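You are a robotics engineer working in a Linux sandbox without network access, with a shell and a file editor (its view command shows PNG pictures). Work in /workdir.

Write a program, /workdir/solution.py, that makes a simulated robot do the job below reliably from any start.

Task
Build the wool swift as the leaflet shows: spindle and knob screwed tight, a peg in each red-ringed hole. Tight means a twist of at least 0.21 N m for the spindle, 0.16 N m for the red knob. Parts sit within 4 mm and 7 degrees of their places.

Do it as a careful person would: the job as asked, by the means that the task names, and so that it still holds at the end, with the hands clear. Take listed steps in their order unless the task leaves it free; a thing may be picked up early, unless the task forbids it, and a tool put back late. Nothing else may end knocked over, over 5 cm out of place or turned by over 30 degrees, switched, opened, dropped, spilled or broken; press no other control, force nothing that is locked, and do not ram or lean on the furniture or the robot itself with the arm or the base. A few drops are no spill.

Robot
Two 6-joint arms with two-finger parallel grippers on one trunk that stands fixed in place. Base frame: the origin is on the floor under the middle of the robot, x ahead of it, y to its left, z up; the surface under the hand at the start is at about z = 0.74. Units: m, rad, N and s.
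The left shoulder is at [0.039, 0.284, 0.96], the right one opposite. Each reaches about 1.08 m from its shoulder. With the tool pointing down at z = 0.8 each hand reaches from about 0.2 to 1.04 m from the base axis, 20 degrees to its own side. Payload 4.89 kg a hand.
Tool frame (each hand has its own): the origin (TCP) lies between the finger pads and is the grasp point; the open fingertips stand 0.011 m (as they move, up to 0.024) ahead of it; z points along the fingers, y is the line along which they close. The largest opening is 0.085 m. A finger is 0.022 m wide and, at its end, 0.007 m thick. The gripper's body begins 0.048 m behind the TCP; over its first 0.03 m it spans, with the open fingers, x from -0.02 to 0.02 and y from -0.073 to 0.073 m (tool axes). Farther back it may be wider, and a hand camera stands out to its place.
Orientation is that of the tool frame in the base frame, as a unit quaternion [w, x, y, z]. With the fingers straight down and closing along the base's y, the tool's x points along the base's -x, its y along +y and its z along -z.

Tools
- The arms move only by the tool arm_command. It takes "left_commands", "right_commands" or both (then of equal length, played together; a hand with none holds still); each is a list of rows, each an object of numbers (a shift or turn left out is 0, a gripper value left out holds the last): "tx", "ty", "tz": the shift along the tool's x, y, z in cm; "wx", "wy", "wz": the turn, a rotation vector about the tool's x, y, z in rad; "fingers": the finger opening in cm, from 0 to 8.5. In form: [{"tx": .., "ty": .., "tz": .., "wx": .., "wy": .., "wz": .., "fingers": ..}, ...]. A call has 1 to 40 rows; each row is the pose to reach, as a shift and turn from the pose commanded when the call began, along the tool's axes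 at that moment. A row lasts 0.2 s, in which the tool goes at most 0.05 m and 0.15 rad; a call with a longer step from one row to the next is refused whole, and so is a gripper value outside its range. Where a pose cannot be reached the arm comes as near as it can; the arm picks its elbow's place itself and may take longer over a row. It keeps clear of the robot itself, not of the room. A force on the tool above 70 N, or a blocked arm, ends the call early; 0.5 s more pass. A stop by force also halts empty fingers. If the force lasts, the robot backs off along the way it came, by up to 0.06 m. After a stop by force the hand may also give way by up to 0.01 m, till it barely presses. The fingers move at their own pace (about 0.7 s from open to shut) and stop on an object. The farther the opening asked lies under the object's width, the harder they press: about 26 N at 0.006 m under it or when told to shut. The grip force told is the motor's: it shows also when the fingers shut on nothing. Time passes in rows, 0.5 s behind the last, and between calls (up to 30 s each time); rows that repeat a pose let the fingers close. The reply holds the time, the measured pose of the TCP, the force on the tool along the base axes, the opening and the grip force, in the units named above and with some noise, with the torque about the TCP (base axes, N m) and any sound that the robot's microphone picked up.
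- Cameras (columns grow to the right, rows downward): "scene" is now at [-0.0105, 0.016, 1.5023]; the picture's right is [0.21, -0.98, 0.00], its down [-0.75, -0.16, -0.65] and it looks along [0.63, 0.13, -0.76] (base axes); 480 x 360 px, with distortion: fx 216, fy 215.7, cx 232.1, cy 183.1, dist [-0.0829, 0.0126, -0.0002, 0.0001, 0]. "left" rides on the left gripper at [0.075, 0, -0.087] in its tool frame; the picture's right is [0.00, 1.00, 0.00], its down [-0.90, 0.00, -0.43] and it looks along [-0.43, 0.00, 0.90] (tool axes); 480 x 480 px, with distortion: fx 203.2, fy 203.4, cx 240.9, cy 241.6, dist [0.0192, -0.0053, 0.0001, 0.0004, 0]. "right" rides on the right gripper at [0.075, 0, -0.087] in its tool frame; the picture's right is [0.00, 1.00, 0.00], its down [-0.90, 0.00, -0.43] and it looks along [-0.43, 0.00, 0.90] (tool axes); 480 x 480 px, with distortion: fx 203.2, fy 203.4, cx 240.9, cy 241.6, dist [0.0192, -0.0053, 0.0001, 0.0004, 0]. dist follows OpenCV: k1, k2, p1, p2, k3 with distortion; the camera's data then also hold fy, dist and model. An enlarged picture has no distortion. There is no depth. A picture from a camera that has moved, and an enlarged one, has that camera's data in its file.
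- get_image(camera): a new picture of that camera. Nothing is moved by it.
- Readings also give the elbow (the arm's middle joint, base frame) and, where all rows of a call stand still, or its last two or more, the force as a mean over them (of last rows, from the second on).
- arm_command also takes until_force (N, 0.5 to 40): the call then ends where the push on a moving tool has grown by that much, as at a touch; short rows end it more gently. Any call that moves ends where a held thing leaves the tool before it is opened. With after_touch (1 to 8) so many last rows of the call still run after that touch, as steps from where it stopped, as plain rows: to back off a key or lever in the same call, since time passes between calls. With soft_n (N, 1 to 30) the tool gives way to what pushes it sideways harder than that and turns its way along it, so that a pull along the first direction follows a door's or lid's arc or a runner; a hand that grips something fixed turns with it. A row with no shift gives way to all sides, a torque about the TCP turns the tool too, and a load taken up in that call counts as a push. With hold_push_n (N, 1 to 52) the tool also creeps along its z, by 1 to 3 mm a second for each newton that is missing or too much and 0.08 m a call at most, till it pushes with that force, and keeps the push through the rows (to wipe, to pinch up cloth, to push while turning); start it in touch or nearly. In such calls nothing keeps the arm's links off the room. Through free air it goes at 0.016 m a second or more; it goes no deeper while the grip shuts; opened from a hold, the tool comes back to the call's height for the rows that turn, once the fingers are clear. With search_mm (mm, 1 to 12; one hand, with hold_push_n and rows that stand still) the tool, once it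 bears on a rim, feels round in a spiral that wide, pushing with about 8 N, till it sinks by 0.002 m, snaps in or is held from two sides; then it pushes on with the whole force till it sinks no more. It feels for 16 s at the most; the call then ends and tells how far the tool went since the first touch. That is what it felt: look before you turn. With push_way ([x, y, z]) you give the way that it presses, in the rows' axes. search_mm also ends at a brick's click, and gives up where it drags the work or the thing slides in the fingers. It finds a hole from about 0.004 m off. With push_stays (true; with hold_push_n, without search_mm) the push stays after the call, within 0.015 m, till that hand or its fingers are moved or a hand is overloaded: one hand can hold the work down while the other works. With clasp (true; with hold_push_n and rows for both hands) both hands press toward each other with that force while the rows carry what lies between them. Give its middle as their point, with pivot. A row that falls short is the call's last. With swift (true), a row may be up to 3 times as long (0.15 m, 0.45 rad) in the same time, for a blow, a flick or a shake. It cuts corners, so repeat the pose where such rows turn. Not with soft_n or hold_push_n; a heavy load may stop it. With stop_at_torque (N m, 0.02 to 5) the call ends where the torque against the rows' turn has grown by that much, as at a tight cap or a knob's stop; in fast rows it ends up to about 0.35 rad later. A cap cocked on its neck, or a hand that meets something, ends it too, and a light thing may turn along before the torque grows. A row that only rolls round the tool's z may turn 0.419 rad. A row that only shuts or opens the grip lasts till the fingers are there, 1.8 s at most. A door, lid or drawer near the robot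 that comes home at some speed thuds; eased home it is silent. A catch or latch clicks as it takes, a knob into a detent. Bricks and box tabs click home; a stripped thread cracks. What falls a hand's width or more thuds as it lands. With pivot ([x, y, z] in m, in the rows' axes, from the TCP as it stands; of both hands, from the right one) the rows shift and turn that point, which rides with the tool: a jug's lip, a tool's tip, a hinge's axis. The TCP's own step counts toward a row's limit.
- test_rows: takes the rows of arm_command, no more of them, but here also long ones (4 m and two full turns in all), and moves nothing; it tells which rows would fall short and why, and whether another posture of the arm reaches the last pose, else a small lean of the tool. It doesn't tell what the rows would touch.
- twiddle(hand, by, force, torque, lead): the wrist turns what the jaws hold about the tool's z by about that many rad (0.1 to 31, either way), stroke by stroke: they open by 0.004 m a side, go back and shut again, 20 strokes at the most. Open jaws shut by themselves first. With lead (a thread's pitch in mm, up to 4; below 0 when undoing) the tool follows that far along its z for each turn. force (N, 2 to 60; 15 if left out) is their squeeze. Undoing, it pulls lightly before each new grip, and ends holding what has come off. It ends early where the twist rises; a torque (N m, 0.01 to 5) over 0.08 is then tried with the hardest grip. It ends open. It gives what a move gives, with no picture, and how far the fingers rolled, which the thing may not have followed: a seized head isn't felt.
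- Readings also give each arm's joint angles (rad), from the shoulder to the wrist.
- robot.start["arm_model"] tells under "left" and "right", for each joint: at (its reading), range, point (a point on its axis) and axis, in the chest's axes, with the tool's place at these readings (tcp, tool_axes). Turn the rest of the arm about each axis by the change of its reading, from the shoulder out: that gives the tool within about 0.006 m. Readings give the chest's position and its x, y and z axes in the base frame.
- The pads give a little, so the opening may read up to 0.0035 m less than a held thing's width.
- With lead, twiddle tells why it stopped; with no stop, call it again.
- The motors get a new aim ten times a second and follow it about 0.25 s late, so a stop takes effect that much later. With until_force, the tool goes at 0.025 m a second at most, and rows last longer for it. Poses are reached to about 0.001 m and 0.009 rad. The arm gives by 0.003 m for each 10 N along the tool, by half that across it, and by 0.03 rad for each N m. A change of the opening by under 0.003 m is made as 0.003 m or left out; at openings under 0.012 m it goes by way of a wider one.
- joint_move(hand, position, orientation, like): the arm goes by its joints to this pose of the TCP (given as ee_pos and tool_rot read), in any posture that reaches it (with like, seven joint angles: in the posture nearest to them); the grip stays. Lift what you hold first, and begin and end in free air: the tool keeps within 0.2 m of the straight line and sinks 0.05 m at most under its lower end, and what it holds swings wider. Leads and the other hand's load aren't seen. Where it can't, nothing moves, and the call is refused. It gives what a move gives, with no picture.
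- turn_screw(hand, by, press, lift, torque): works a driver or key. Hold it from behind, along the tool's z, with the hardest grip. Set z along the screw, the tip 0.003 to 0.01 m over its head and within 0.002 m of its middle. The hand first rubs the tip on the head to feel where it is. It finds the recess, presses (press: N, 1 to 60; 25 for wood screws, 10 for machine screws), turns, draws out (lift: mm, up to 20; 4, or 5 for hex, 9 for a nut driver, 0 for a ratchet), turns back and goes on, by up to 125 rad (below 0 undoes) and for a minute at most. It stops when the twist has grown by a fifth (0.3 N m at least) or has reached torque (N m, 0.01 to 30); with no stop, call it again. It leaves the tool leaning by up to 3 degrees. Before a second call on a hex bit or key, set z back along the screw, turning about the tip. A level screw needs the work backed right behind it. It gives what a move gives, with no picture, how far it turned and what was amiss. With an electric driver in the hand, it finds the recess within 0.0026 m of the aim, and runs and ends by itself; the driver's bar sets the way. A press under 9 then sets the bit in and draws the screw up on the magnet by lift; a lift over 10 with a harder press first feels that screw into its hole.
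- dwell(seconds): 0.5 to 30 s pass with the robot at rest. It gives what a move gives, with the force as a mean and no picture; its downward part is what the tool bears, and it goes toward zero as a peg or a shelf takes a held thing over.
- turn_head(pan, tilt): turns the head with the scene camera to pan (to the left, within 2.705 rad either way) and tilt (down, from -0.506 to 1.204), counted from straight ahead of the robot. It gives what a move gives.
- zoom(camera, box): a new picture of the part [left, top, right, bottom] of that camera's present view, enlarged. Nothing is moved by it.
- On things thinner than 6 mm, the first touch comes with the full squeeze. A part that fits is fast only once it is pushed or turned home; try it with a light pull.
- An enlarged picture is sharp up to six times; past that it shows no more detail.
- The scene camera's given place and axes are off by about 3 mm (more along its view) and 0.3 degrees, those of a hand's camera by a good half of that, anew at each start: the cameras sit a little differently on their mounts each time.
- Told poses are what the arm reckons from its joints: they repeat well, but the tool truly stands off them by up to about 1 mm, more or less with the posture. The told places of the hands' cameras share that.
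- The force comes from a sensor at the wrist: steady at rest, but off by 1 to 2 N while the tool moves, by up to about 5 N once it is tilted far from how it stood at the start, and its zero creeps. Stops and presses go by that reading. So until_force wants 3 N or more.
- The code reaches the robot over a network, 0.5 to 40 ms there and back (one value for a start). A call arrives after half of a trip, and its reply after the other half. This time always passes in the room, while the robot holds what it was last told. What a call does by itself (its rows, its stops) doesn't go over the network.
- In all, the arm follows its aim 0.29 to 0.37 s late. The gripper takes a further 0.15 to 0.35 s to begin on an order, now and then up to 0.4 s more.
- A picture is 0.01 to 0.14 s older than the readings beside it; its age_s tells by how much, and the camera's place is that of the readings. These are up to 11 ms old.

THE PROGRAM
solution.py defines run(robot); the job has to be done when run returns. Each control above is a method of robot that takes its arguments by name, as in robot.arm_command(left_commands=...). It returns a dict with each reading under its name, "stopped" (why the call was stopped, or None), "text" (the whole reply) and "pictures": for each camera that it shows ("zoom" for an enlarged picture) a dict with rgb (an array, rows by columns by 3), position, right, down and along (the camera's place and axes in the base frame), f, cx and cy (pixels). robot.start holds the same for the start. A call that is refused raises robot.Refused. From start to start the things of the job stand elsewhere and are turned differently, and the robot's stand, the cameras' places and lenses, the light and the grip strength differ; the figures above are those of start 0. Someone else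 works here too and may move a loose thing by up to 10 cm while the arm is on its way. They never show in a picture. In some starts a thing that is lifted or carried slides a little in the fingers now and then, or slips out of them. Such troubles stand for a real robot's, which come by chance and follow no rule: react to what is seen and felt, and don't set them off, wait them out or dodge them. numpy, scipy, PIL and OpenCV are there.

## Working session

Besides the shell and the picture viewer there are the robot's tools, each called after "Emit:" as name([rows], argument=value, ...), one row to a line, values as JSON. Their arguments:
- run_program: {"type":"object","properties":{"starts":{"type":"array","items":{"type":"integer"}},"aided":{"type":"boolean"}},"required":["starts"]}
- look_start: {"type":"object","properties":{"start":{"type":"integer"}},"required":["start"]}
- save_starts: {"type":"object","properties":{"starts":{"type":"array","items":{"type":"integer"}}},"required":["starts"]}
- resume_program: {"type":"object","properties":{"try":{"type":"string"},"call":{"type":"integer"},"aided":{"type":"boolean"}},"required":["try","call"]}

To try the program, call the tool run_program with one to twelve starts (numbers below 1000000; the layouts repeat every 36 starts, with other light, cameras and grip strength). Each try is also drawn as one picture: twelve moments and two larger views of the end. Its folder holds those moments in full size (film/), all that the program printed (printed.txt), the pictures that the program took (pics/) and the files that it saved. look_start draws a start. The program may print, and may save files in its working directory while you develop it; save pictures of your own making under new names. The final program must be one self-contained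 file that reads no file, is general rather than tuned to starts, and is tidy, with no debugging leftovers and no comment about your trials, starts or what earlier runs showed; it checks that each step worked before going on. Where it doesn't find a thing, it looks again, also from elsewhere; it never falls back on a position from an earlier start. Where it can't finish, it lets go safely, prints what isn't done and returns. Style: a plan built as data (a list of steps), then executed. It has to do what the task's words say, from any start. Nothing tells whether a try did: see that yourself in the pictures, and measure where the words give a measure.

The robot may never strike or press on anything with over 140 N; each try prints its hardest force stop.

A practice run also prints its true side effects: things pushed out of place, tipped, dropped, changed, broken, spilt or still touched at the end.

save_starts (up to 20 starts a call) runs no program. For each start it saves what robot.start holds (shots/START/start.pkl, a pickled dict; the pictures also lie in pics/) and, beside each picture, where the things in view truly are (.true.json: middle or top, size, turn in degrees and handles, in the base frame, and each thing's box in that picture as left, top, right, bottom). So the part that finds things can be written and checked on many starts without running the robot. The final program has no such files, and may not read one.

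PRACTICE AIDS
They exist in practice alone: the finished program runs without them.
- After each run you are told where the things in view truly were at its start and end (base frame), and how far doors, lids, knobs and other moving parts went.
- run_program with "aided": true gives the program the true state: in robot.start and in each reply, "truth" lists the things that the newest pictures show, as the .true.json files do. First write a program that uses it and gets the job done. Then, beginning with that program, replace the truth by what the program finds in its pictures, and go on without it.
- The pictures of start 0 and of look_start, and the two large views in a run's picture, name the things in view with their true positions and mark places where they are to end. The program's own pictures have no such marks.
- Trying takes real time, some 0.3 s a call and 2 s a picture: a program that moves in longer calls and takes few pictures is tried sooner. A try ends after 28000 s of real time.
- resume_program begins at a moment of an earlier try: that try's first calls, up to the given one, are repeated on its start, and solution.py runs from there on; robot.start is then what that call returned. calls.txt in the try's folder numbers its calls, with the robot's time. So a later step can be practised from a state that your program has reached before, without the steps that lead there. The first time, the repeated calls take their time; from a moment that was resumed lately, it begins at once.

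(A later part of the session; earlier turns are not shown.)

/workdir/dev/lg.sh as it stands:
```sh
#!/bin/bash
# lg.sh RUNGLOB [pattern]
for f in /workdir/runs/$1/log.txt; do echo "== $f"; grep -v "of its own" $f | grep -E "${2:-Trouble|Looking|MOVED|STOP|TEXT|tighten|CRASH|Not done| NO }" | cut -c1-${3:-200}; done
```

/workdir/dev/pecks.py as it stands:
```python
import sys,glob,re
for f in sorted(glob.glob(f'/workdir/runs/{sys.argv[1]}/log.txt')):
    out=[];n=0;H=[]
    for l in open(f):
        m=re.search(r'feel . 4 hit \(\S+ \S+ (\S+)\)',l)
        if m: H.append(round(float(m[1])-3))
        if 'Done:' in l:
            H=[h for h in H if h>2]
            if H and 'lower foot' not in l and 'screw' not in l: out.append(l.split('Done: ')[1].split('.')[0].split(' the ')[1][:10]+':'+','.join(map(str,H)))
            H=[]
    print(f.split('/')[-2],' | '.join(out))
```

Emit:
run_program(starts=[8,9,10,11,12,13], aided=true)

```text
start 8: the program ran to its end; ended at 1144 s after 391 calls; force stops 0; side effects: none; picture: runs/032_start8/film.png
truly, at the start (base frame, m): lower foot middle [0.836, 0.095, 0.753], turned 12.0 degrees; upper foot middle [0.588, 0.195, 0.753], turned 98.0 degrees; wooden spacer middle [0.624, -0.157, 0.775], turned -93.0 degrees; bearing ring middle [0.597, -0.093, 0.768], turned -93.0 degrees; dark arm middle [0.805, 0.626, 0.749], turned 66.0 degrees; pale arm middle [0.617, 0.384, 0.749], turned -179.0 degrees; brass collar middle [0.544, -0.153, 0.768], turned -93.0 degrees; peg middle [0.807, -0.104, 0.798], turned -93.0 degrees; peg middle [0.804, -0.164, 0.798], turned -93.0 degrees; peg middle [0.752, -0.102, 0.798], turned -93.0 degrees; peg middle [0.749, -0.161, 0.798], turned -93.0 degrees;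 spindle middle [0.599, -0.204, 0.752], turned -144.0 degrees; red knob middle [0.689, -0.163, 0.776], turned -93.0 degrees; parts board middle [0.67, -0.127, 0.752], turned -93.0 degrees
truly, at the end (base frame, m): lower foot middle [0.444, 0.131, 0.753], turned -61.0 degrees; upper foot middle [0.445, 0.131, 0.753], turned -151.0 degrees; wooden spacer middle [0.444, 0.131, 0.791], turned -60.0 degrees; bearing ring middle [0.445, 0.131, 0.806], turned -119.0 degrees; dark arm middle [0.444, 0.131, 0.82], turned -16.0 degrees; pale arm middle [0.444, 0.131, 0.82], turned -106.0 degrees; brass collar middle [0.444, 0.131, 0.833], turned -42.0 degrees; peg middle [0.404, -0.013, 0.863], turned -75.0 degrees; peg middle [0.485, 0.275, 0.863], turned -61.0 degrees; peg middle [0.3, 0.172, 0.863], turned -45.0 degrees; peg middle [0.588, 0.09, 0.863], turned -61.0 degrees; spindle middle [0.444, 0.131, 0.798], turned 112.0 degrees; red knob middle [0.444, 0.131, 0.852], turned -130.0 degrees; lavender basket middle [0.62, -0.795, 0.775], turned -90.0 degrees; sieve plate middle [0.56, -0.88, 0.752], turned -90.0 degrees; onion dome middle [0.715, -0.795, 0.775], turned -90.0 degrees
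0 troubles; [391 1144s] >> Done: move the hands clear. (wall 1748 cpu 72)

start 9: the program ran to its end; ended at 1088 s after 337 calls; force stops 0; side effects: none; picture: runs/032_start9/film.png
truly, at the start (base frame, m): lower foot middle [0.727, 0.202, 0.753], turned 155.0 degrees; upper foot middle [0.715, 0.079, 0.753], turned 0.0 degrees; wooden spacer middle [0.66, -0.208, 0.775], turned -111.0 degrees; bearing ring middle [0.654, -0.14, 0.768], turned -111.0 degrees; dark arm middle [0.744, 0.386, 0.749], turned -2.0 degrees; pale arm middle [0.768, 0.554, 0.749], turned 146.0 degrees; brass collar middle [0.585, -0.179, 0.768], turned -111.0 degrees; peg middle [0.85, -0.216, 0.798], turned -111.0 degrees; peg middle [0.828, -0.271, 0.798], turned -111.0 degrees; peg middle [0.799, -0.196, 0.798], turned -111.0 degrees; peg middle [0.777, -0.252, 0.798], turned -111.0 degrees; spindle middle [0.713, -0.397, 0.753], turned -171.0 degrees; red knob middle [0.719, -0.235, 0.776], turned -111.0 degrees; parts board middle [0.713, -0.195, 0.752], turned -111.0 degrees
truly, at the end (base frame, m): lower foot middle [0.482, 0.114, 0.753], turned -137.0 degrees; upper foot middle [0.482, 0.114, 0.753], turned -47.0 degrees; wooden spacer middle [0.482, 0.114, 0.791], turned -102.0 degrees; bearing ring middle [0.482, 0.114, 0.806], turned -99.0 degrees; dark arm middle [0.482, 0.114, 0.82], turned -91.0 degrees; pale arm middle [0.482, 0.114, 0.82], turned 179.0 degrees; brass collar middle [0.482, 0.114, 0.833], turned -77.0 degrees; peg middle [0.332, 0.118, 0.863], turned -76.0 degrees; peg middle [0.632, 0.11, 0.863], turned -91.0 degrees; peg middle [0.485, 0.264, 0.863], turned -75.0 degrees; peg middle [0.479, -0.036, 0.863], turned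 -76.0 degrees; red knob middle [0.482, 0.114, 0.852], turned -102.0 degrees; lavender basket middle [0.62, -0.895, 0.775], turned -90.0 degrees
0 troubles; [337 1088s] >> Done: move the hands clear. (wall 1638 cpu 43)

start 10: the program ran to its end; ended at 1182 s after 351 calls; force stops 0; side effects: none; picture: runs/032_start10/film.png
truly, at the start (base frame, m): lower foot middle [0.819, 0.309, 0.753], turned 12.0 degrees; upper foot middle [0.894, 0.098, 0.753], turned -96.0 degrees; wooden spacer middle [0.659, -0.198, 0.775], turned -83.0 degrees; bearing ring middle [0.622, -0.14, 0.768], turned -83.0 degrees; dark arm middle [0.782, 0.468, 0.749], turned 9.0 degrees; pale arm middle [0.785, 0.605, 0.749], turned 6.0 degrees; brass collar middle [0.58, -0.207, 0.768], turned -83.0 degrees; peg middle [0.831, -0.115, 0.798], turned -83.0 degrees; peg middle [0.838, -0.175, 0.798], turned -83.0 degrees; peg middle [0.776, -0.122, 0.798], turned -83.0 degrees; peg middle [0.783, -0.181, 0.798], turned -83.0 degrees; spindle middle [0.935, -0.263, 0.753], turned 89.0 degrees; red knob middle [0.724, -0.193, 0.776], turned -83.0 degrees; parts board middle [0.7, -0.161, 0.752], turned -83.0 degrees
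truly, at the end (base frame, m): lower foot middle [0.494, 0.117, 0.753], turned 43.0 degrees; upper foot middle [0.494, 0.117, 0.753], turned 133.0 degrees; wooden spacer middle [0.494, 0.117, 0.791], turned -69.0 degrees; bearing ring middle [0.494, 0.117, 0.806], turned -69.0 degrees; dark arm middle [0.494, 0.117, 0.82], turned -91.0 degrees; pale arm middle [0.494, 0.117, 0.82], turned -1.0 degrees; brass collar middle [0.494, 0.117, 0.833], turned -47.0 degrees; peg middle [0.644, 0.113, 0.863], turned -61.0 degrees; peg middle [0.344, 0.121, 0.863], turned -47.0 degrees; peg middle [0.492, -0.033, 0.863], turned -76.0 degrees; peg middle [0.496, 0.267, 0.863], turned -32.0 degrees; spindle middle [0.494, 0.117, 0.798], turned 102.0 degrees; red knob middle [0.494, 0.117, 0.852], turned -70.0 degrees; sieve plate middle [0.66, -0.83, 0.752], turned -90.0 degrees; lavender basket middle [0.72, -0.745, 0.775], turned -90.0 degrees
0 troubles; [351 1182s] >> Done: move the hands clear. (wall 1753 cpu 57)

start 11: the program ran to its end; ended at 1074 s after 332 calls; force stops 0; side effects: none; picture: runs/032_start11/film.png
truly, at the start (base frame, m): lower foot middle [0.632, 0.093, 0.753], turned 119.0 degrees; upper foot middle [0.791, -0.132, 0.753], turned 2.0 degrees; wooden spacer middle [0.634, -0.293, 0.775], turned -90.0 degrees; bearing ring middle [0.603, -0.231, 0.768], turned -90.0 degrees; dark arm middle [0.817, 0.286, 0.749], turned -10.0 degrees; pale arm middle [0.75, 0.479, 0.749], turned -30.0 degrees; brass collar middle [0.554, -0.294, 0.768], turned -90.0 degrees; peg middle [0.813, -0.23, 0.798], turned -90.0 degrees; peg middle [0.814, -0.29, 0.798], turned -90.0 degrees; peg middle [0.758, -0.23, 0.798], turned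 -90.0 degrees; peg middle [0.759, -0.29, 0.798], turned -90.0 degrees; spindle middle [0.788, 0.034, 0.753], turned -148.0 degrees; red knob middle [0.699, -0.296, 0.776], turned -90.0 degrees; parts board middle [0.678, -0.261, 0.752], turned -90.0 degrees
truly, at the end (base frame, m): lower foot middle [0.505, 0.115, 0.753], turned -136.0 degrees; upper foot middle [0.505, 0.115, 0.753], turned -46.0 degrees; wooden spacer middle [0.506, 0.115, 0.791], turned -55.0 degrees; bearing ring middle [0.506, 0.115, 0.806], turned -68.0 degrees; dark arm middle [0.505, 0.115, 0.82], turned -91.0 degrees; pale arm middle [0.505, 0.115, 0.82], turned -1.0 degrees; brass collar middle [0.505, 0.115, 0.833], turned -47.0 degrees; peg middle [0.355, 0.119, 0.863], turned -61.0 degrees; peg middle [0.655, 0.111, 0.863], turned -61.0 degrees; peg middle [0.508, 0.265, 0.863], turned -60.0 degrees; peg middle [0.503, -0.035, 0.863], turned -61.0 degrees; spindle middle [0.505, 0.115, 0.798], turned 179.0 degrees; red knob middle [0.505, 0.115, 0.852], turned -55.0 degrees; lavender basket middle [0.67, -0.845, 0.775], turned -90.0 degrees
0 troubles; [332 1074s] >> Done: move the hands clear. (wall 1567 cpu 44)

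start 12: the program ran to its end; ended at 1096 s after 330 calls; force stops 0; side effects: none; picture: runs/032_start12/film.png
truly, at the start (base frame, m): lower foot middle [0.836, 0.371, 0.753], turned 178.0 degrees; upper foot middle [0.772, 0.112, 0.753], turned 170.0 degrees; wooden spacer middle [0.681, -0.104, 0.775], turned -75.0 degrees; bearing ring middle [0.636, -0.051, 0.768], turned -75.0 degrees; dark arm middle [0.929, 0.545, 0.749], turned 179.0 degrees; pale arm middle [0.838, 0.659, 0.749], turned 4.0 degrees; brass collar middle [0.604, -0.124, 0.768], turned -75.0 degrees; peg middle [0.84, 0.002, 0.798], turned -75.0 degrees; peg middle [0.855, -0.056, 0.798], turned -75.0 degrees; peg middle [0.786, -0.012, 0.798], turned -75.0 degrees; peg middle [0.802, -0.07, 0.798], turned -75.0 degrees; spindle middle [0.933, 0.269, 0.753], turned -130.0 degrees; red knob middle [0.745, -0.09, 0.776], turned -75.0 degrees; parts board middle [0.717, -0.061, 0.752], turned -75.0 degrees
truly, at the end (base frame, m): lower foot middle [0.523, 0.151, 0.753], turned -135.0 degrees; upper foot middle [0.523, 0.152, 0.753], turned 135.0 degrees; wooden spacer middle [0.523, 0.151, 0.791], turned -72.0 degrees; bearing ring middle [0.523, 0.151, 0.806], turned -74.0 degrees; dark arm middle [0.522, 0.151, 0.82], turned -89.0 degrees; pale arm middle [0.522, 0.151, 0.82], turned 1.0 degrees; brass collar middle [0.523, 0.151, 0.833], turned -60.0 degrees; peg middle [0.372, 0.149, 0.863], turned -89.0 degrees; peg middle [0.672, 0.153, 0.864], turned -59.0 degrees; peg middle [0.519, 0.301, 0.863], turned -58.0 degrees; peg middle [0.526, 0.001, 0.863], turned -60.0 degrees; spindle middle [0.523, 0.151, 0.798], turned 115.0 degrees; red knob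 middle [0.523, 0.151, 0.852], turned -85.0 degrees
0 troubles; [330 1096s] >> Done: move the hands clear. (wall 1709 cpu 49)

start 13: the program ran to its end; ended at 1067 s after 346 calls; force stops 0; side effects: none; picture: runs/032_start13/film.png
truly, at the start (base frame, m): lower foot middle [0.786, 0.278, 0.753], turned 151.0 degrees; upper foot middle [0.691, 0.044, 0.753], turned -8.0 degrees; wooden spacer middle [0.657, -0.129, 0.775], turned -95.0 degrees; bearing ring middle [0.633, -0.065, 0.768], turned -95.0 degrees; dark arm middle [0.64, 0.54, 0.749], turned -178.0 degrees; pale arm middle [0.747, 0.452, 0.749], turned 176.0 degrees; brass collar middle [0.578, -0.122, 0.768], turned -95.0 degrees; peg middle [0.842, -0.084, 0.798], turned -95.0 degrees; peg middle [0.837, -0.144, 0.798], turned -95.0 degrees; peg middle [0.788, -0.079, 0.798], turned -95.0 degrees; peg middle [0.782, -0.139, 0.798], turned -95.0 degrees; spindle middle [0.569, 0.202, 0.753], turned -54.0 degrees; red knob middle [0.722, -0.138, 0.776], turned -95.0 degrees; parts board middle [0.705, -0.102, 0.752], turned -95.0 degrees
truly, at the end (base frame, m): lower foot middle [0.448, 0.095, 0.753], turned -136.0 degrees; upper foot middle [0.448, 0.095, 0.753], turned -46.0 degrees; wooden spacer middle [0.448, 0.095, 0.791], turned -85.0 degrees; bearing ring middle [0.448, 0.095, 0.806], turned -98.0 degrees; dark arm middle [0.448, 0.095, 0.82], turned 88.0 degrees; pale arm middle [0.448, 0.095, 0.82], turned 178.0 degrees; brass collar middle [0.448, 0.095, 0.833], turned -78.0 degrees; peg middle [0.298, 0.101, 0.863], turned -62.0 degrees; peg middle [0.598, 0.089, 0.863], turned -77.0 degrees; peg middle [0.453, 0.245, 0.863], turned -78.0 degrees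; peg middle [0.442, -0.055, 0.863], turned -62.0 degrees; spindle middle [0.448, 0.095, 0.798], turned 143.0 degrees; red knob middle [0.448, 0.095, 0.852], turned -87.0 degrees; sieve plate middle [0.61, -0.78, 0.752], turned -90.0 degrees; lavender basket middle [0.67, -0.695, 0.775], turned -90.0 degrees; spirit burner middle [0.615, -0.865, 0.762], turned -90.0 degrees
0 troubles; [346 1066s] >> Done: move the hands clear. (wall 1642 cpu 46)
```

```bash
cd /workdir; dev/lg.sh "032_start*" "Trouble|Looking|MOVED|STOP|TEXT|tighten|CRASH|Not done| NO |NONE" 330 | sed 's/lower foot:[^ ]* //g; s/\/0\.[0-9]*//g; s/twiddle it turns too hard, or the strokes slip,//; s/red knob/k/g; s/dark arm:/a:/g; s/spindle:/s:/g'; python3 dev/pecks.py "032*"
```

```text
== /workdir/runs/032_start10/log.txt
[107 499s]   STOP  at about 0.14 N m
[120 523s]   tighten True zero -0.00 34 34 45 53 | a:9 s:121 k:-83 -> a:9 s:112 k:-83
[249 983s]   STOP  at about 0.62 N m
[266 1005s]   tighten True zero 0.02 26 22 15 10 2 11 32 46 46 | a:-100 s:103 k:-70 -> a:-100 s:102 k:-71
== /workdir/runs/032_start11/log.txt
[96 401s]   STOP  at about 0.11 N m
[111 425s]   tighten True zero 0.03 17 31 29 26 36 36 48 45 | a:-10 s:-164 k:-90 -> a:-10 s:-172 k:-90
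[237 876s]   STOP  at about 0.47 N m
[248 894s]   tighten True zero -0.00 25 43 50 | a:-98 s:180 k:-54 -> a:-98 s:179 k:-55
== /workdir/runs/032_start12/log.txt
[98 427s]   STOP  at about 0.13 N m
[110 446s]   tighten True zero -0.00 10 21 34 39 42 | a:179 s:133 k:-75 -> a:179 s:126 k:-75
[232 885s]   STOP  at about 0.59 N m
[244 901s]   tighten True zero 0.03 13 9 6 20 43 46 | a:-98 s:115 k:-85 -> a:-98 s:115 k:-85
== /workdir/runs/032_start13/log.txt
[95 372s]   STOP  at about 0.10 N m
[107 392s]   tighten True zero 0.12 21 28 30 46 49 | a:-178 s:159 k:-95 -> a:-178 s:153 k:-95
[246 871s]   STOP  at about 0.39 N m
[261 892s]   tighten True zero -0.02 18 13 15 13 29 36 37 | a:82 s:144 k:-86 -> a:82 s:143 k:-87
== /workdir/runs/032_start8/log.txt
[145 483s]   tighten True zero 0.05 3 25 33 45 36 28 22 25 10 24 35 45 38 37 29 27 13 23 35 38 37 38 30 26 21 20 40 46 | a:66 s:161 k:-93 -> a:66 s:152 k:-93
[152 502s]   track ov036 spacer NO 0.02/106 (3.5 5.9 0.0) (0.0) err(-35.5 -53.1 0.0) colour 0.33
[152 502s] >> Looking for the spacer. 
[273 932s]   STOP  at about 0.36 N m
[308 968s]   tighten True zero 0.00 11 11 9 8 23 25 30 30 33 23 23 18 15 11 8 10 6 11 30 25 22 25 23 23 11 15 13 11 9 | a:-31 s:120 k:-122 -> a:-31 s:112 k:-130
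== /workdir/runs/032_start9/log.txt
[113 437s]   tighten True zero -0.11 24 41 54 | a:-2 s:-128 k:-111 -> a:-2 s:-136 k:-111
[238 894s]   STOP  at about 0.53 N m
[256 916s]   tighten True zero 0.00 31 29 38 30 24 18 11 8 9 29 46 48 | a:-101 s:-146 k:-96 -> a:-102 s:-147 k:-103
032_start10 spindle in:5 | bearing ri:36 | dark arm, :39,29,28 | pale arm a:20
032_start11 dark arm, :38,29 | pale arm a:30,20
032_start12 upper foot:11 | bearing ri:37 | dark arm, :39,28
032_start13 upper foot:11 | spindle in:13 | wooden spa:69,59 | dark arm, :28,27,17,17,17,16,29,28
032_start8 spindle in:5 | wooden spa:59 | dark arm, :30 | pale arm a:21
032_start9 upper foot:11 | wooden spa:59 | bearing ri:37 | dark arm, :39,29,29
```

```bash
cd /workdir; ls; ls src dev; wc -l src/*.py; cat dev/mk.sh; cat dev/lg.sh
```

```text
dev
pics
runs
shots
solution.py
src
start0
dev:
a.png
b.png
c.png
dbg.py
e1.py
e10.py
e2.py
e3.py
e4.py
e5.py
e6.py
e7.py
e8.py
e9.py
fake.py
lay.py
lay2.py
lg.sh
m1.py
m10.py
m11.py
m12.py
m13.py
m14.py
m15.py
m2.py
m3.py
m4.py
m5.py
m6.py
m7.py
m8.py
m9.py
mk.sh
mont.py
n1.py
n10.py
n2.py
n3.py
n4.py
n5.py
n6.py
n7.py
n8.py
n9.py
off.py
pecks.py
resume.sh
start4.py
strip.py
trace.py
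vis.py
x.sh
xlib.py

src:
a_geometry.py
b_models.py
c_vision.py
d_search.py
e_arm.py
f_bench.py
g_grips.py
h_moves.py
i_builder.py
j_plan.py
  180 src/a_geometry.py
  245 src/b_models.py
  191 src/c_vision.py
  143 src/d_search.py
  244 src/e_arm.py
  181 src/f_bench.py
  190 src/g_grips.py
  158 src/h_moves.py
  322 src/i_builder.py
   61 src/j_plan.py
 1915 total
#!/bin/bash
cd /workdir; cat src/*.py dev/trace.py "$@" > solution.py; python3 -c "import ast;ast.parse(open('solution.py').read())"
#!/bin/bash
# lg.sh RUNGLOB [pattern]
for f in /workdir/runs/$1/log.txt; do echo "== $f"; grep -v "of its own" $f | grep -E "${2:-Trouble|Looking|MOVED|STOP|TEXT|tighten|CRASH|Not done| NO }" | cut -c1-${3:-200}; done
```

```bash
cd /workdir; cat src/a_geometry.py src/b_models.py
```

```text
"""Builds the wool swift of the leaflet with two arms and their hand cameras.

Every part has a small model. A survey finds the parts roughly, and before each grasp and each
fit the model's edges are matched to a close picture. The leaflet's steps are listed in PLAN.
"""
import functools
import itertools
from dataclasses import dataclass, field

import cv2
import numpy as np
from scipy.spatial.transform import Rotation

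MM = 0.001
DEG = np.pi / 180
TABLE = 0.74
X, Y, Z = np.eye(3)


class Trouble(Exception):
    """A step did not go as it should."""


# ---------------------------------------------------------------- poses and solids

def frame(place=(0, 0, 0), turn=(0, 0, 0)):
    """A 4 x 4 pose from a place and a rotation vector."""
    pose = np.eye(4)
    pose[:3, :3] = cv2.Rodrigues(np.array(turn, float))[0]
    pose[:3, 3] = place
    return pose


def spin(turn):
    return frame(turn=turn)


def inverse(pose):
    back = np.eye(4)
    back[:3, :3] = pose[:3, :3].T
    back[:3, 3] = -pose[:3, :3].T @ pose[:3, 3]
    return back


def carry(pose, points):
    """Points of a frame, given in the frame that holds its pose."""
    return np.asarray(points) @ pose[:3, :3].T + pose[:3, 3]


def raised(pose, height):
    return frame(Z * height) @ pose


def turned_about(pose, centre, turn):
    return frame(centre, turn) @ frame(-np.asarray(centre)) @ pose


def turn_of(pose):
    return Rotation.from_matrix(pose[:3, :3]).as_rotvec()


def unit(vector):
    return vector / np.maximum(np.linalg.norm(vector, axis=-1, keepdims=True), 1e-12)


def swing(start, end):
    """The shortest turn from one direction to another."""
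    axis = np.cross(start, end)
    return unit(axis) * np.arctan2(np.linalg.norm(axis), np.dot(start, end))


def angle_between(first, second):
    return float(np.arctan2(np.linalg.norm(np.cross(first, second)), np.dot(first, second)))


def wrapped(angle, period=2 * np.pi):
    return (angle + period / 2) % period - period / 2


def bearing(vector):
    return float(np.arctan2(vector[1], vector[0]))


def gap(first, second):
    """The distance between the origins of two poses."""
    return float(np.linalg.norm(first[:3, 3] - second[:3, 3]))


def spread(low, high, step):
    return np.linspace(low, high, max(2, int(np.ceil(abs(high - low) / step)) + 1))


def crowding(distance, least, enough):
    """Zero with enough room, rising to one at the least that will do, and infinite below that."""
    return np.inf if distance < least else max(0.0, (enough - distance) / (enough - least))


def cheapest(options, judge, patience=np.inf):
    """The best of (cost, option) pairs. A slow judge turns an option into (further cost, result)."""
    best, choice = np.inf, None
    for cost, option in sorted(options, key=lambda pair: pair[0]):
        if cost >= best or patience <= 0:
            break
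        further, result = judge(option)
        patience -= np.isfinite(further)
        if cost + further < best:
            best, choice = cost + further, result
    return best, choice


@dataclass
class Solid:
    """A box, or a cylinder along its own z, with these half sizes."""
    pose: np.ndarray
    half: np.ndarray
    is_round: bool = False

    def moved(self, pose):
        return Solid(pose @ self.pose, self.half, self.is_round)

    def local(self, points):
        return (points - self.pose[:3, 3]) @ self.pose[:3, :3]

    def distance(self, points):
        """The signed distance of each point from the surface."""
        local = np.abs(self.local(points))
        if self.is_round:
            over = np.stack([np.hypot(local[..., 0], local[..., 1]), local[..., 2]], -1) - self.half[1:]
        else:
            over = local - self.half
        return np.linalg.norm(np.maximum(over, 0), axis=-1) + np.minimum(over.max(-1), 0)

    def hides(self, eye, points, margin):
        """Which points this solid, grown by a margin, hides from the eye."""
        start = self.local(eye)
        way = self.local(points) - start
        way[np.abs(way) < 1e-9] = 1e-9
        half = np.maximum(self.half + margin, 1e-5)
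        ends = np.stack([(-half - start) / way, (half - start) / way])
        enter, leave = ends.min(0).max(-1), ends.max(0).min(-1)
        if self.is_round:
            square = (way[:, :2] ** 2).sum(-1)
            middle = -(way[:, :2] @ start[:2]) / square
            chord = np.sqrt(np.maximum(middle ** 2 - (start[:2] @ start[:2] - half[0] ** 2) / square, 0))
            enter, leave = np.maximum(enter, middle - chord), np.minimum(leave, middle + chord)
        return np.maximum(enter, 0) < np.minimum(leave, 1)

    def skin(self, step):
        """Points spread over the surface."""
        axes = [spread(-half, half, step) for half in self.half]
        if self.is_round:
            angles = spread(0, 2 * np.pi, step / self.half[0])[1:]
            points = [(self.half[0] * np.cos(a), self.half[0] * np.sin(a), z) for a in angles for z in axes[2]]
            points += [(0, 0, -self.half[2]), (0, 0, self.half[2])]
        else:
            grid = np.stack(np.meshgrid(*axes), -1).reshape(-1, 3)
            points = grid[(np.abs(grid) > self.half - 1e-9).any(-1)]
        return carry(self.pose, points)


def block(xs, ys, zs):
    """A box from its spans in mm."""
    spans = np.array([xs, ys, zs]) * MM
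    return Solid(frame(spans.mean(1)), np.abs(spans[:, 1] - spans[:, 0]) / 2)


def drum(radius, low, high):
    """A cylinder round the z axis from its measures in mm."""
    return Solid(frame(Z * (low + high) / 2 * MM), np.array([radius, radius, (high - low) / 2]) * MM, True)


def clearance(points, solids, enough=0.05):
    """The least distance from the points to the solids, counted up to what is enough."""
    low, high = points.min(0), points.max(0)
    middle, radius = (low + high) / 2, np.linalg.norm(high - low) / 2
    least = enough
    for solid in solids:
        if np.linalg.norm(solid.pose[:3, 3] - middle) - np.linalg.norm(solid.half) - radius < least:
            least = min(least, float(solid.distance(points).min()))
    return least


# ---------------------------------------------------------------- the parts' and the hand's shapes

@dataclass
class Shape:
    """What a thing fills and shows. Edges are short strokes: (middle, half span) pairs."""
    solids: list
    strokes: list = field(default_factory=list)
    barrels: list = field(default_factory=list)

    def line(self, start, end, step=6):
        start, end = np.array(start, float), np.array(end, float)
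        count = int(np.ceil(np.linalg.norm(end - start) / step))
        span = (end - start) / count
        self.strokes += [np.array([start + span * (i + 0.5), span / 2]) * MM for i in range(count)]

    def circle(self, radius, z, x=0, count=None):
        count = count or int(np.clip(radius * 3, 16, 48))
        angles = np.arange(2 * count + 1) * np.pi / count
        rim = np.stack([x + radius * np.cos(angles), radius * np.sin(angles), np.full_like(angles, z)], -1) * MM
        self.strokes += [np.array([rim[i], (rim[i + 1] - rim[i - 1]) / 2]) for i in range(1, 2 * count, 2)]

    def edges(self, eye):
        """All strokes, with the outlines of the round sections as seen from the eye."""
        outline = Shape([])
        for radius, low, high in self.barrels:
            opening = np.arccos(min(1.0, radius * MM / max(np.hypot(*eye[:2]), 1e-6)))
            for angle in bearing(eye) + np.array([opening, -opening]):
                x, y = radius * np.cos(angle), radius * np.sin(angle)
                outline.line((x, y, low), (x, y, high), step=2.5)
        return np.array(self.strokes + outline.strokes)

    def skin(self):
        return np.vstack([solid.skin(6 * MM) for solid in self.solids])


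def bar_shape(length, width, height, notch_up, peg_holes=()):
    """A bar with a half-lap notch and a bore in its middle. The origin is the bar's middle."""
    x, y, z, notch = length / 2, width / 2, height / 2, width / 2 + 0.9
    shape = Shape([block((notch, x), (-y, y), (-z, z)), block((-x, -notch), (-y, y), (-z, z)),
                   block((-notch - 1, notch + 1), (-y, y), (-z, 0) if notch_up else (0, z))])
    open_z = z if notch_up else -z
    for side in (1, -1):
        shape.line((-x, side * y, -open_z), (x, side * y, -open_z))
        shape.line((-notch, side * y, 0), (notch, side * y, 0))
        shape.line((side * notch, -y, open_z), (side * notch, y, open_z), step=5)
        for level in (z, -z):
            shape.line((side * x, -y, level), (side * x, y, level), step=3)
        for end in (1, -1):
            shape.line((end * notch, side * y, open_z), (end * x, side * y, open_z))
        for along in peg_holes:
            shape.circle(5.4, z, side * along, count=12)
            if along == RED_RING:
                shape.circle(13.0, z, side * along)
    shape.circle(4.25, 0 if notch_up else z, count=20)
    return shape


def notch_shape():
    """The two edges that show on top of a foot only if its notch is up."""
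    shape = Shape([])
    for x in (-23.4, 23.4):
        shape.line((x, -19, 13), (x, 19, 13), step=9)
    return shape


def ring_shape(radius, height):
    shape = Shape([drum(radius, -height / 2, height / 2)], barrels=[(radius, -height / 2, height / 2)])
    shape.circle(radius, height / 2)
    shape.circle(radius, -height / 2)
    shape.circle(5.7, height / 2)
    return shape


def spindle_shape():
    """The origin is the middle of the thumb wheel; z runs along the long shaft."""
    shape = Shape([drum(3.7, -27.4, -6), drum(16, -6, 6), drum(15, -7, 7), drum(4, 6, 77)],
                  barrels=[(3.6, -26, -8), (16, -6, 6), (4, 8, 67), (3.6, 68, 76)])
    for radius, z in ((16, 6), (16, -6), (15, 7), (15, -7), (3, 78), (3.6, -27.5)):
        shape.circle(radius, z, count=32 if radius > 10 else 16)
    return shape


def knob_shape():
    shape = Shape([drum(15.4, -12.5, 1), drum(14.4, 1, 8.5), drum(7, 8.5, 12.5)])
    for radius, z in ((16.1, -12.5), (15.3, 8.5)):
        shape.circle(radius, z)
    return shape


def peg_shape():
    """The origin is the middle of the shoulder that rests on the arm; the head is up."""
    shape = Shape([drum(5, -15, 0), drum(8.5, 0, 5), drum(7, 5, 73), drum(9.5, 73, 80), drum(5, 80, 85)],
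                  barrels=[(5, -14, -1), (8.5, 0, 5), (7, 11, 66), (9.5, 73, 80)])
    for radius, z in ((8.5, 0), (9.5, 80), (5, -14.5)):
        shape.circle(radius, z)
    return shape


def board_shape():
    shape = Shape([block((-65, 65), (-160, 160), (-12, 12))])
    corners = [(65, 160), (-65, 160), (-65, -160), (65, -160)]
    for z in (12, -12):
        for start, end in zip(corners, corners[1:] + corners[:1]):
            shape.line((*start, z), (*end, z))
    return shape


def leaflet_shape():
    """A card that leans back along +x. The origin is the middle of its lower edge."""
    slope = np.array([0.58, 0, 0.815])
    shape = Shape([Solid(frame(slope * 163 * MM + X * 3 * MM, swing(Z, slope)), np.array([2, 210, 163]) * MM),
                   block((25, 190), (-210, 210), (0, 25))])
    shape.line((0, -210, 2), (0, 210, 2))
    for y in (-210, 210):
        shape.line((0, y, 2), slope * 80 + (0, y, 2), step=3)
    return shape


def tip_reach(opening):
    """How far the fingertips stand ahead of the TCP."""
    return float(np.interp(opening / MM, (20, 36, 45, 60, 70, 85), (24, 22.9, 21.7, 18.8, 16, 10.8))) * MM


def hand_solids(opening):
    """The gripper, its camera and the wrist in the tool frame."""
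    half, tip = opening / MM / 2, tip_reach(opening) / MM
    solids = [block((-17, 17), (-17, 17), (-60, -48)), block((-17, 17), (-40, 40), (-100, -60)),
              block((-53, -30), (-16, 16), (-120, -80)), drum(40, -142, -95), drum(45, -290, -142)]
    for side in (1, -1):
        solids += [block((-11, 11), (side * half, side * (half + 7)), (tip - 7, tip)),
                   block((-11, 11), (side * half, side * (half + 13.5)), (tip - 38, tip - 6.5)),
                   block((-15, 15), (side * (half + 1), side * (half + 32)), (tip - 56, tip - 38))]
        links = [((half + 7, tip - 43), (12.7, -76), 19.5), ((half + 26, tip - 50), (63, -62 - half * 0.66), 17.5)]
        for start, end, width in links:
            start, end = (np.array([0, side * y, z]) * MM for y, z in (start, end))
            solids.append(Solid(frame((start + end) / 2, swing(Z, unit(start - end))),
                                np.array([width * MM, 6 * MM, np.linalg.norm(end - start) / 2 + 5 * MM])))
    return solids


@functools.cache
def hand_skin(opening_mm):
    solids = hand_solids(opening_mm * MM) + [CAMERA_BODY]
    return np.vstack([solid.skin(12 * MM if solid.is_round else 6 * MM) for solid in solids])


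CAMERA_BODY = block((66, 102), (-22, 22), (-116, -78))
RED_RING = 150
PEG_HOLES = (80, 115, RED_RING, 180)

# Colours as spans of log(red / green), log(blue / green) and brightness.
GREEN = ((-0.45, -0.08), (-0.35, -0.05), (0.1, 0.9))
BROWN = ((0.17, 0.70), (-0.70, -0.05), (0.1, 0.72))
CREAM = ((0.00, 0.14), (-0.32, -0.07), (0.6, 1.1))
PINE = ((0.04, 0.28), (-0.55, -0.12), (0.45, 1.1))
BRASS = ((0.03, 0.35), (-1.20, -0.25), (0.3, 1.1))
RED = ((0.55, 2.50), (-0.25, 0.20), (0.0, 0.7))
WHITE = ((-0.04, 0.05), (-0.06, 0.04), (0.7, 1.1))
STEEL = ((-0.32, 0.10), (-0.10, 0.28), (0.05, 1.1))


@dataclass
class Hold:
    """Where the pads may take a part, in mm: how high on its axis, its width there, how far the tips
    may pass that point, how far along a bar, and whether they close along the axis."""
    height: float
    width: float
    depth: float
    aside: float = 0.0
    on_faces: bool = False
    cost: float = 0.0

    @property
    def opening(self):
        return (self.width + 14) * MM


@dataclass(eq=False)
class Kind:
    """A sort of thing: its shape, its colour at some spots, its ways to rest on a flat top and to be held."""
    shape: Shape
    colour: tuple
    spots: np.ndarray
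    rests: list
    holds: list = field(default_factory=list)
    is_round: bool = False
    period: float = np.pi
    has_tip: bool = False

    @property
    def radius(self):
        return float(np.linalg.norm(np.array(self.shape.strokes)[:, 0], axis=-1).max())

    def period_at(self, pose):
        """After what turn about the vertical the thing looks the same; zero if after any."""
        return self.period if is_upright(pose) else 2 * np.pi


def is_upright(pose):
    return abs(pose[2, 2]) > 0.9


def spots(xs, ys, zs):
    return np.array(list(itertools.product(xs, ys, zs)), float) * MM


def resting(height, lean=0.0):
    return frame(Z * height * MM, Y * lean * DEG)


def bar_kind(length, width, height, notch_up, colour, peg_holes=()):
    along = [x for x in np.linspace(-length / 2 + 6, length / 2 - 6, 14) if abs(abs(x) - RED_RING) > 14 and abs(x) > 28]
    depth = height / 2 - 2
    holds = [Hold(0, width, depth, width / 2 + 15), Hold(0, width, depth, -width / 2 - 15, cost=0.7),
             Hold(0, width, depth, width / 2 + 35, cost=1.5)]
    return Kind(bar_shape(length, width, height, notch_up, peg_holes), colour,
                spots(along, (-width / 3.2, width / 3.2), [height / 2]), [resting(height / 2)], holds)


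def ring_kind(radius, height, colour):
    middle = (radius + 6) / 2 / np.sqrt(2)
    return Kind(ring_shape(radius, height), colour, spots((-middle, middle), (-middle, middle), [height / 2]),
                [resting(height / 2), resting(radius, 90)], [Hold(0, 2 * radius, 8)], True, 0.0)


FOOT_BELOW = bar_kind(260, 45, 26, True, GREEN)
FOOT_ABOVE = bar_kind(260, 45, 26, False, GREEN)
ARM_BELOW = bar_kind(400, 36, 18, True, BROWN, PEG_HOLES)
ARM_ABOVE = bar_kind(400, 36, 18, False, CREAM, PEG_HOLES)
SPACER = ring_kind(19, 22, BROWN)
BEARING = ring_kind(21, 9, WHITE)
COLLAR = ring_kind(13, 9, BRASS)
KNOB = Kind(knob_shape(), RED, spots((-7, 7), (-7, 7), [11]), [resting(12.5), resting(16, 90)],
            [Hold(-4, 34, 6)], True, 0.0)
WHEEL = Hold(0, 32, 12)
SHAFT = Hold(27, 8, 6)
SPINDLE = Kind(spindle_shape(), STEEL, spots([0], [0], (-15, 0, 20, 40, 60)), [resting(16.8, 99.8)],
               [SHAFT, WHEEL, Hold(0, 14, -5.5, on_faces=True, cost=0.8)], True, 0.0, True)
PEG = Kind(peg_shape(), CREAM, spots([0], [0], (5, 20, 35, 50, 65, 77)), [resting(8.5, 89.2)],
           [Hold(76, 19, 15), Hold(40, 14, 6)], True, 0.0, True)
BOARD = Kind(board_shape(), PINE, spots((-55, 0, 55), range(-150, 151, 50), [12]), [resting(12)])
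LEAFLET = Kind(leaflet_shape(), WHITE, spots([5], range(-200, 201, 25), [7]), [resting(0)], period=2 * np.pi)
```

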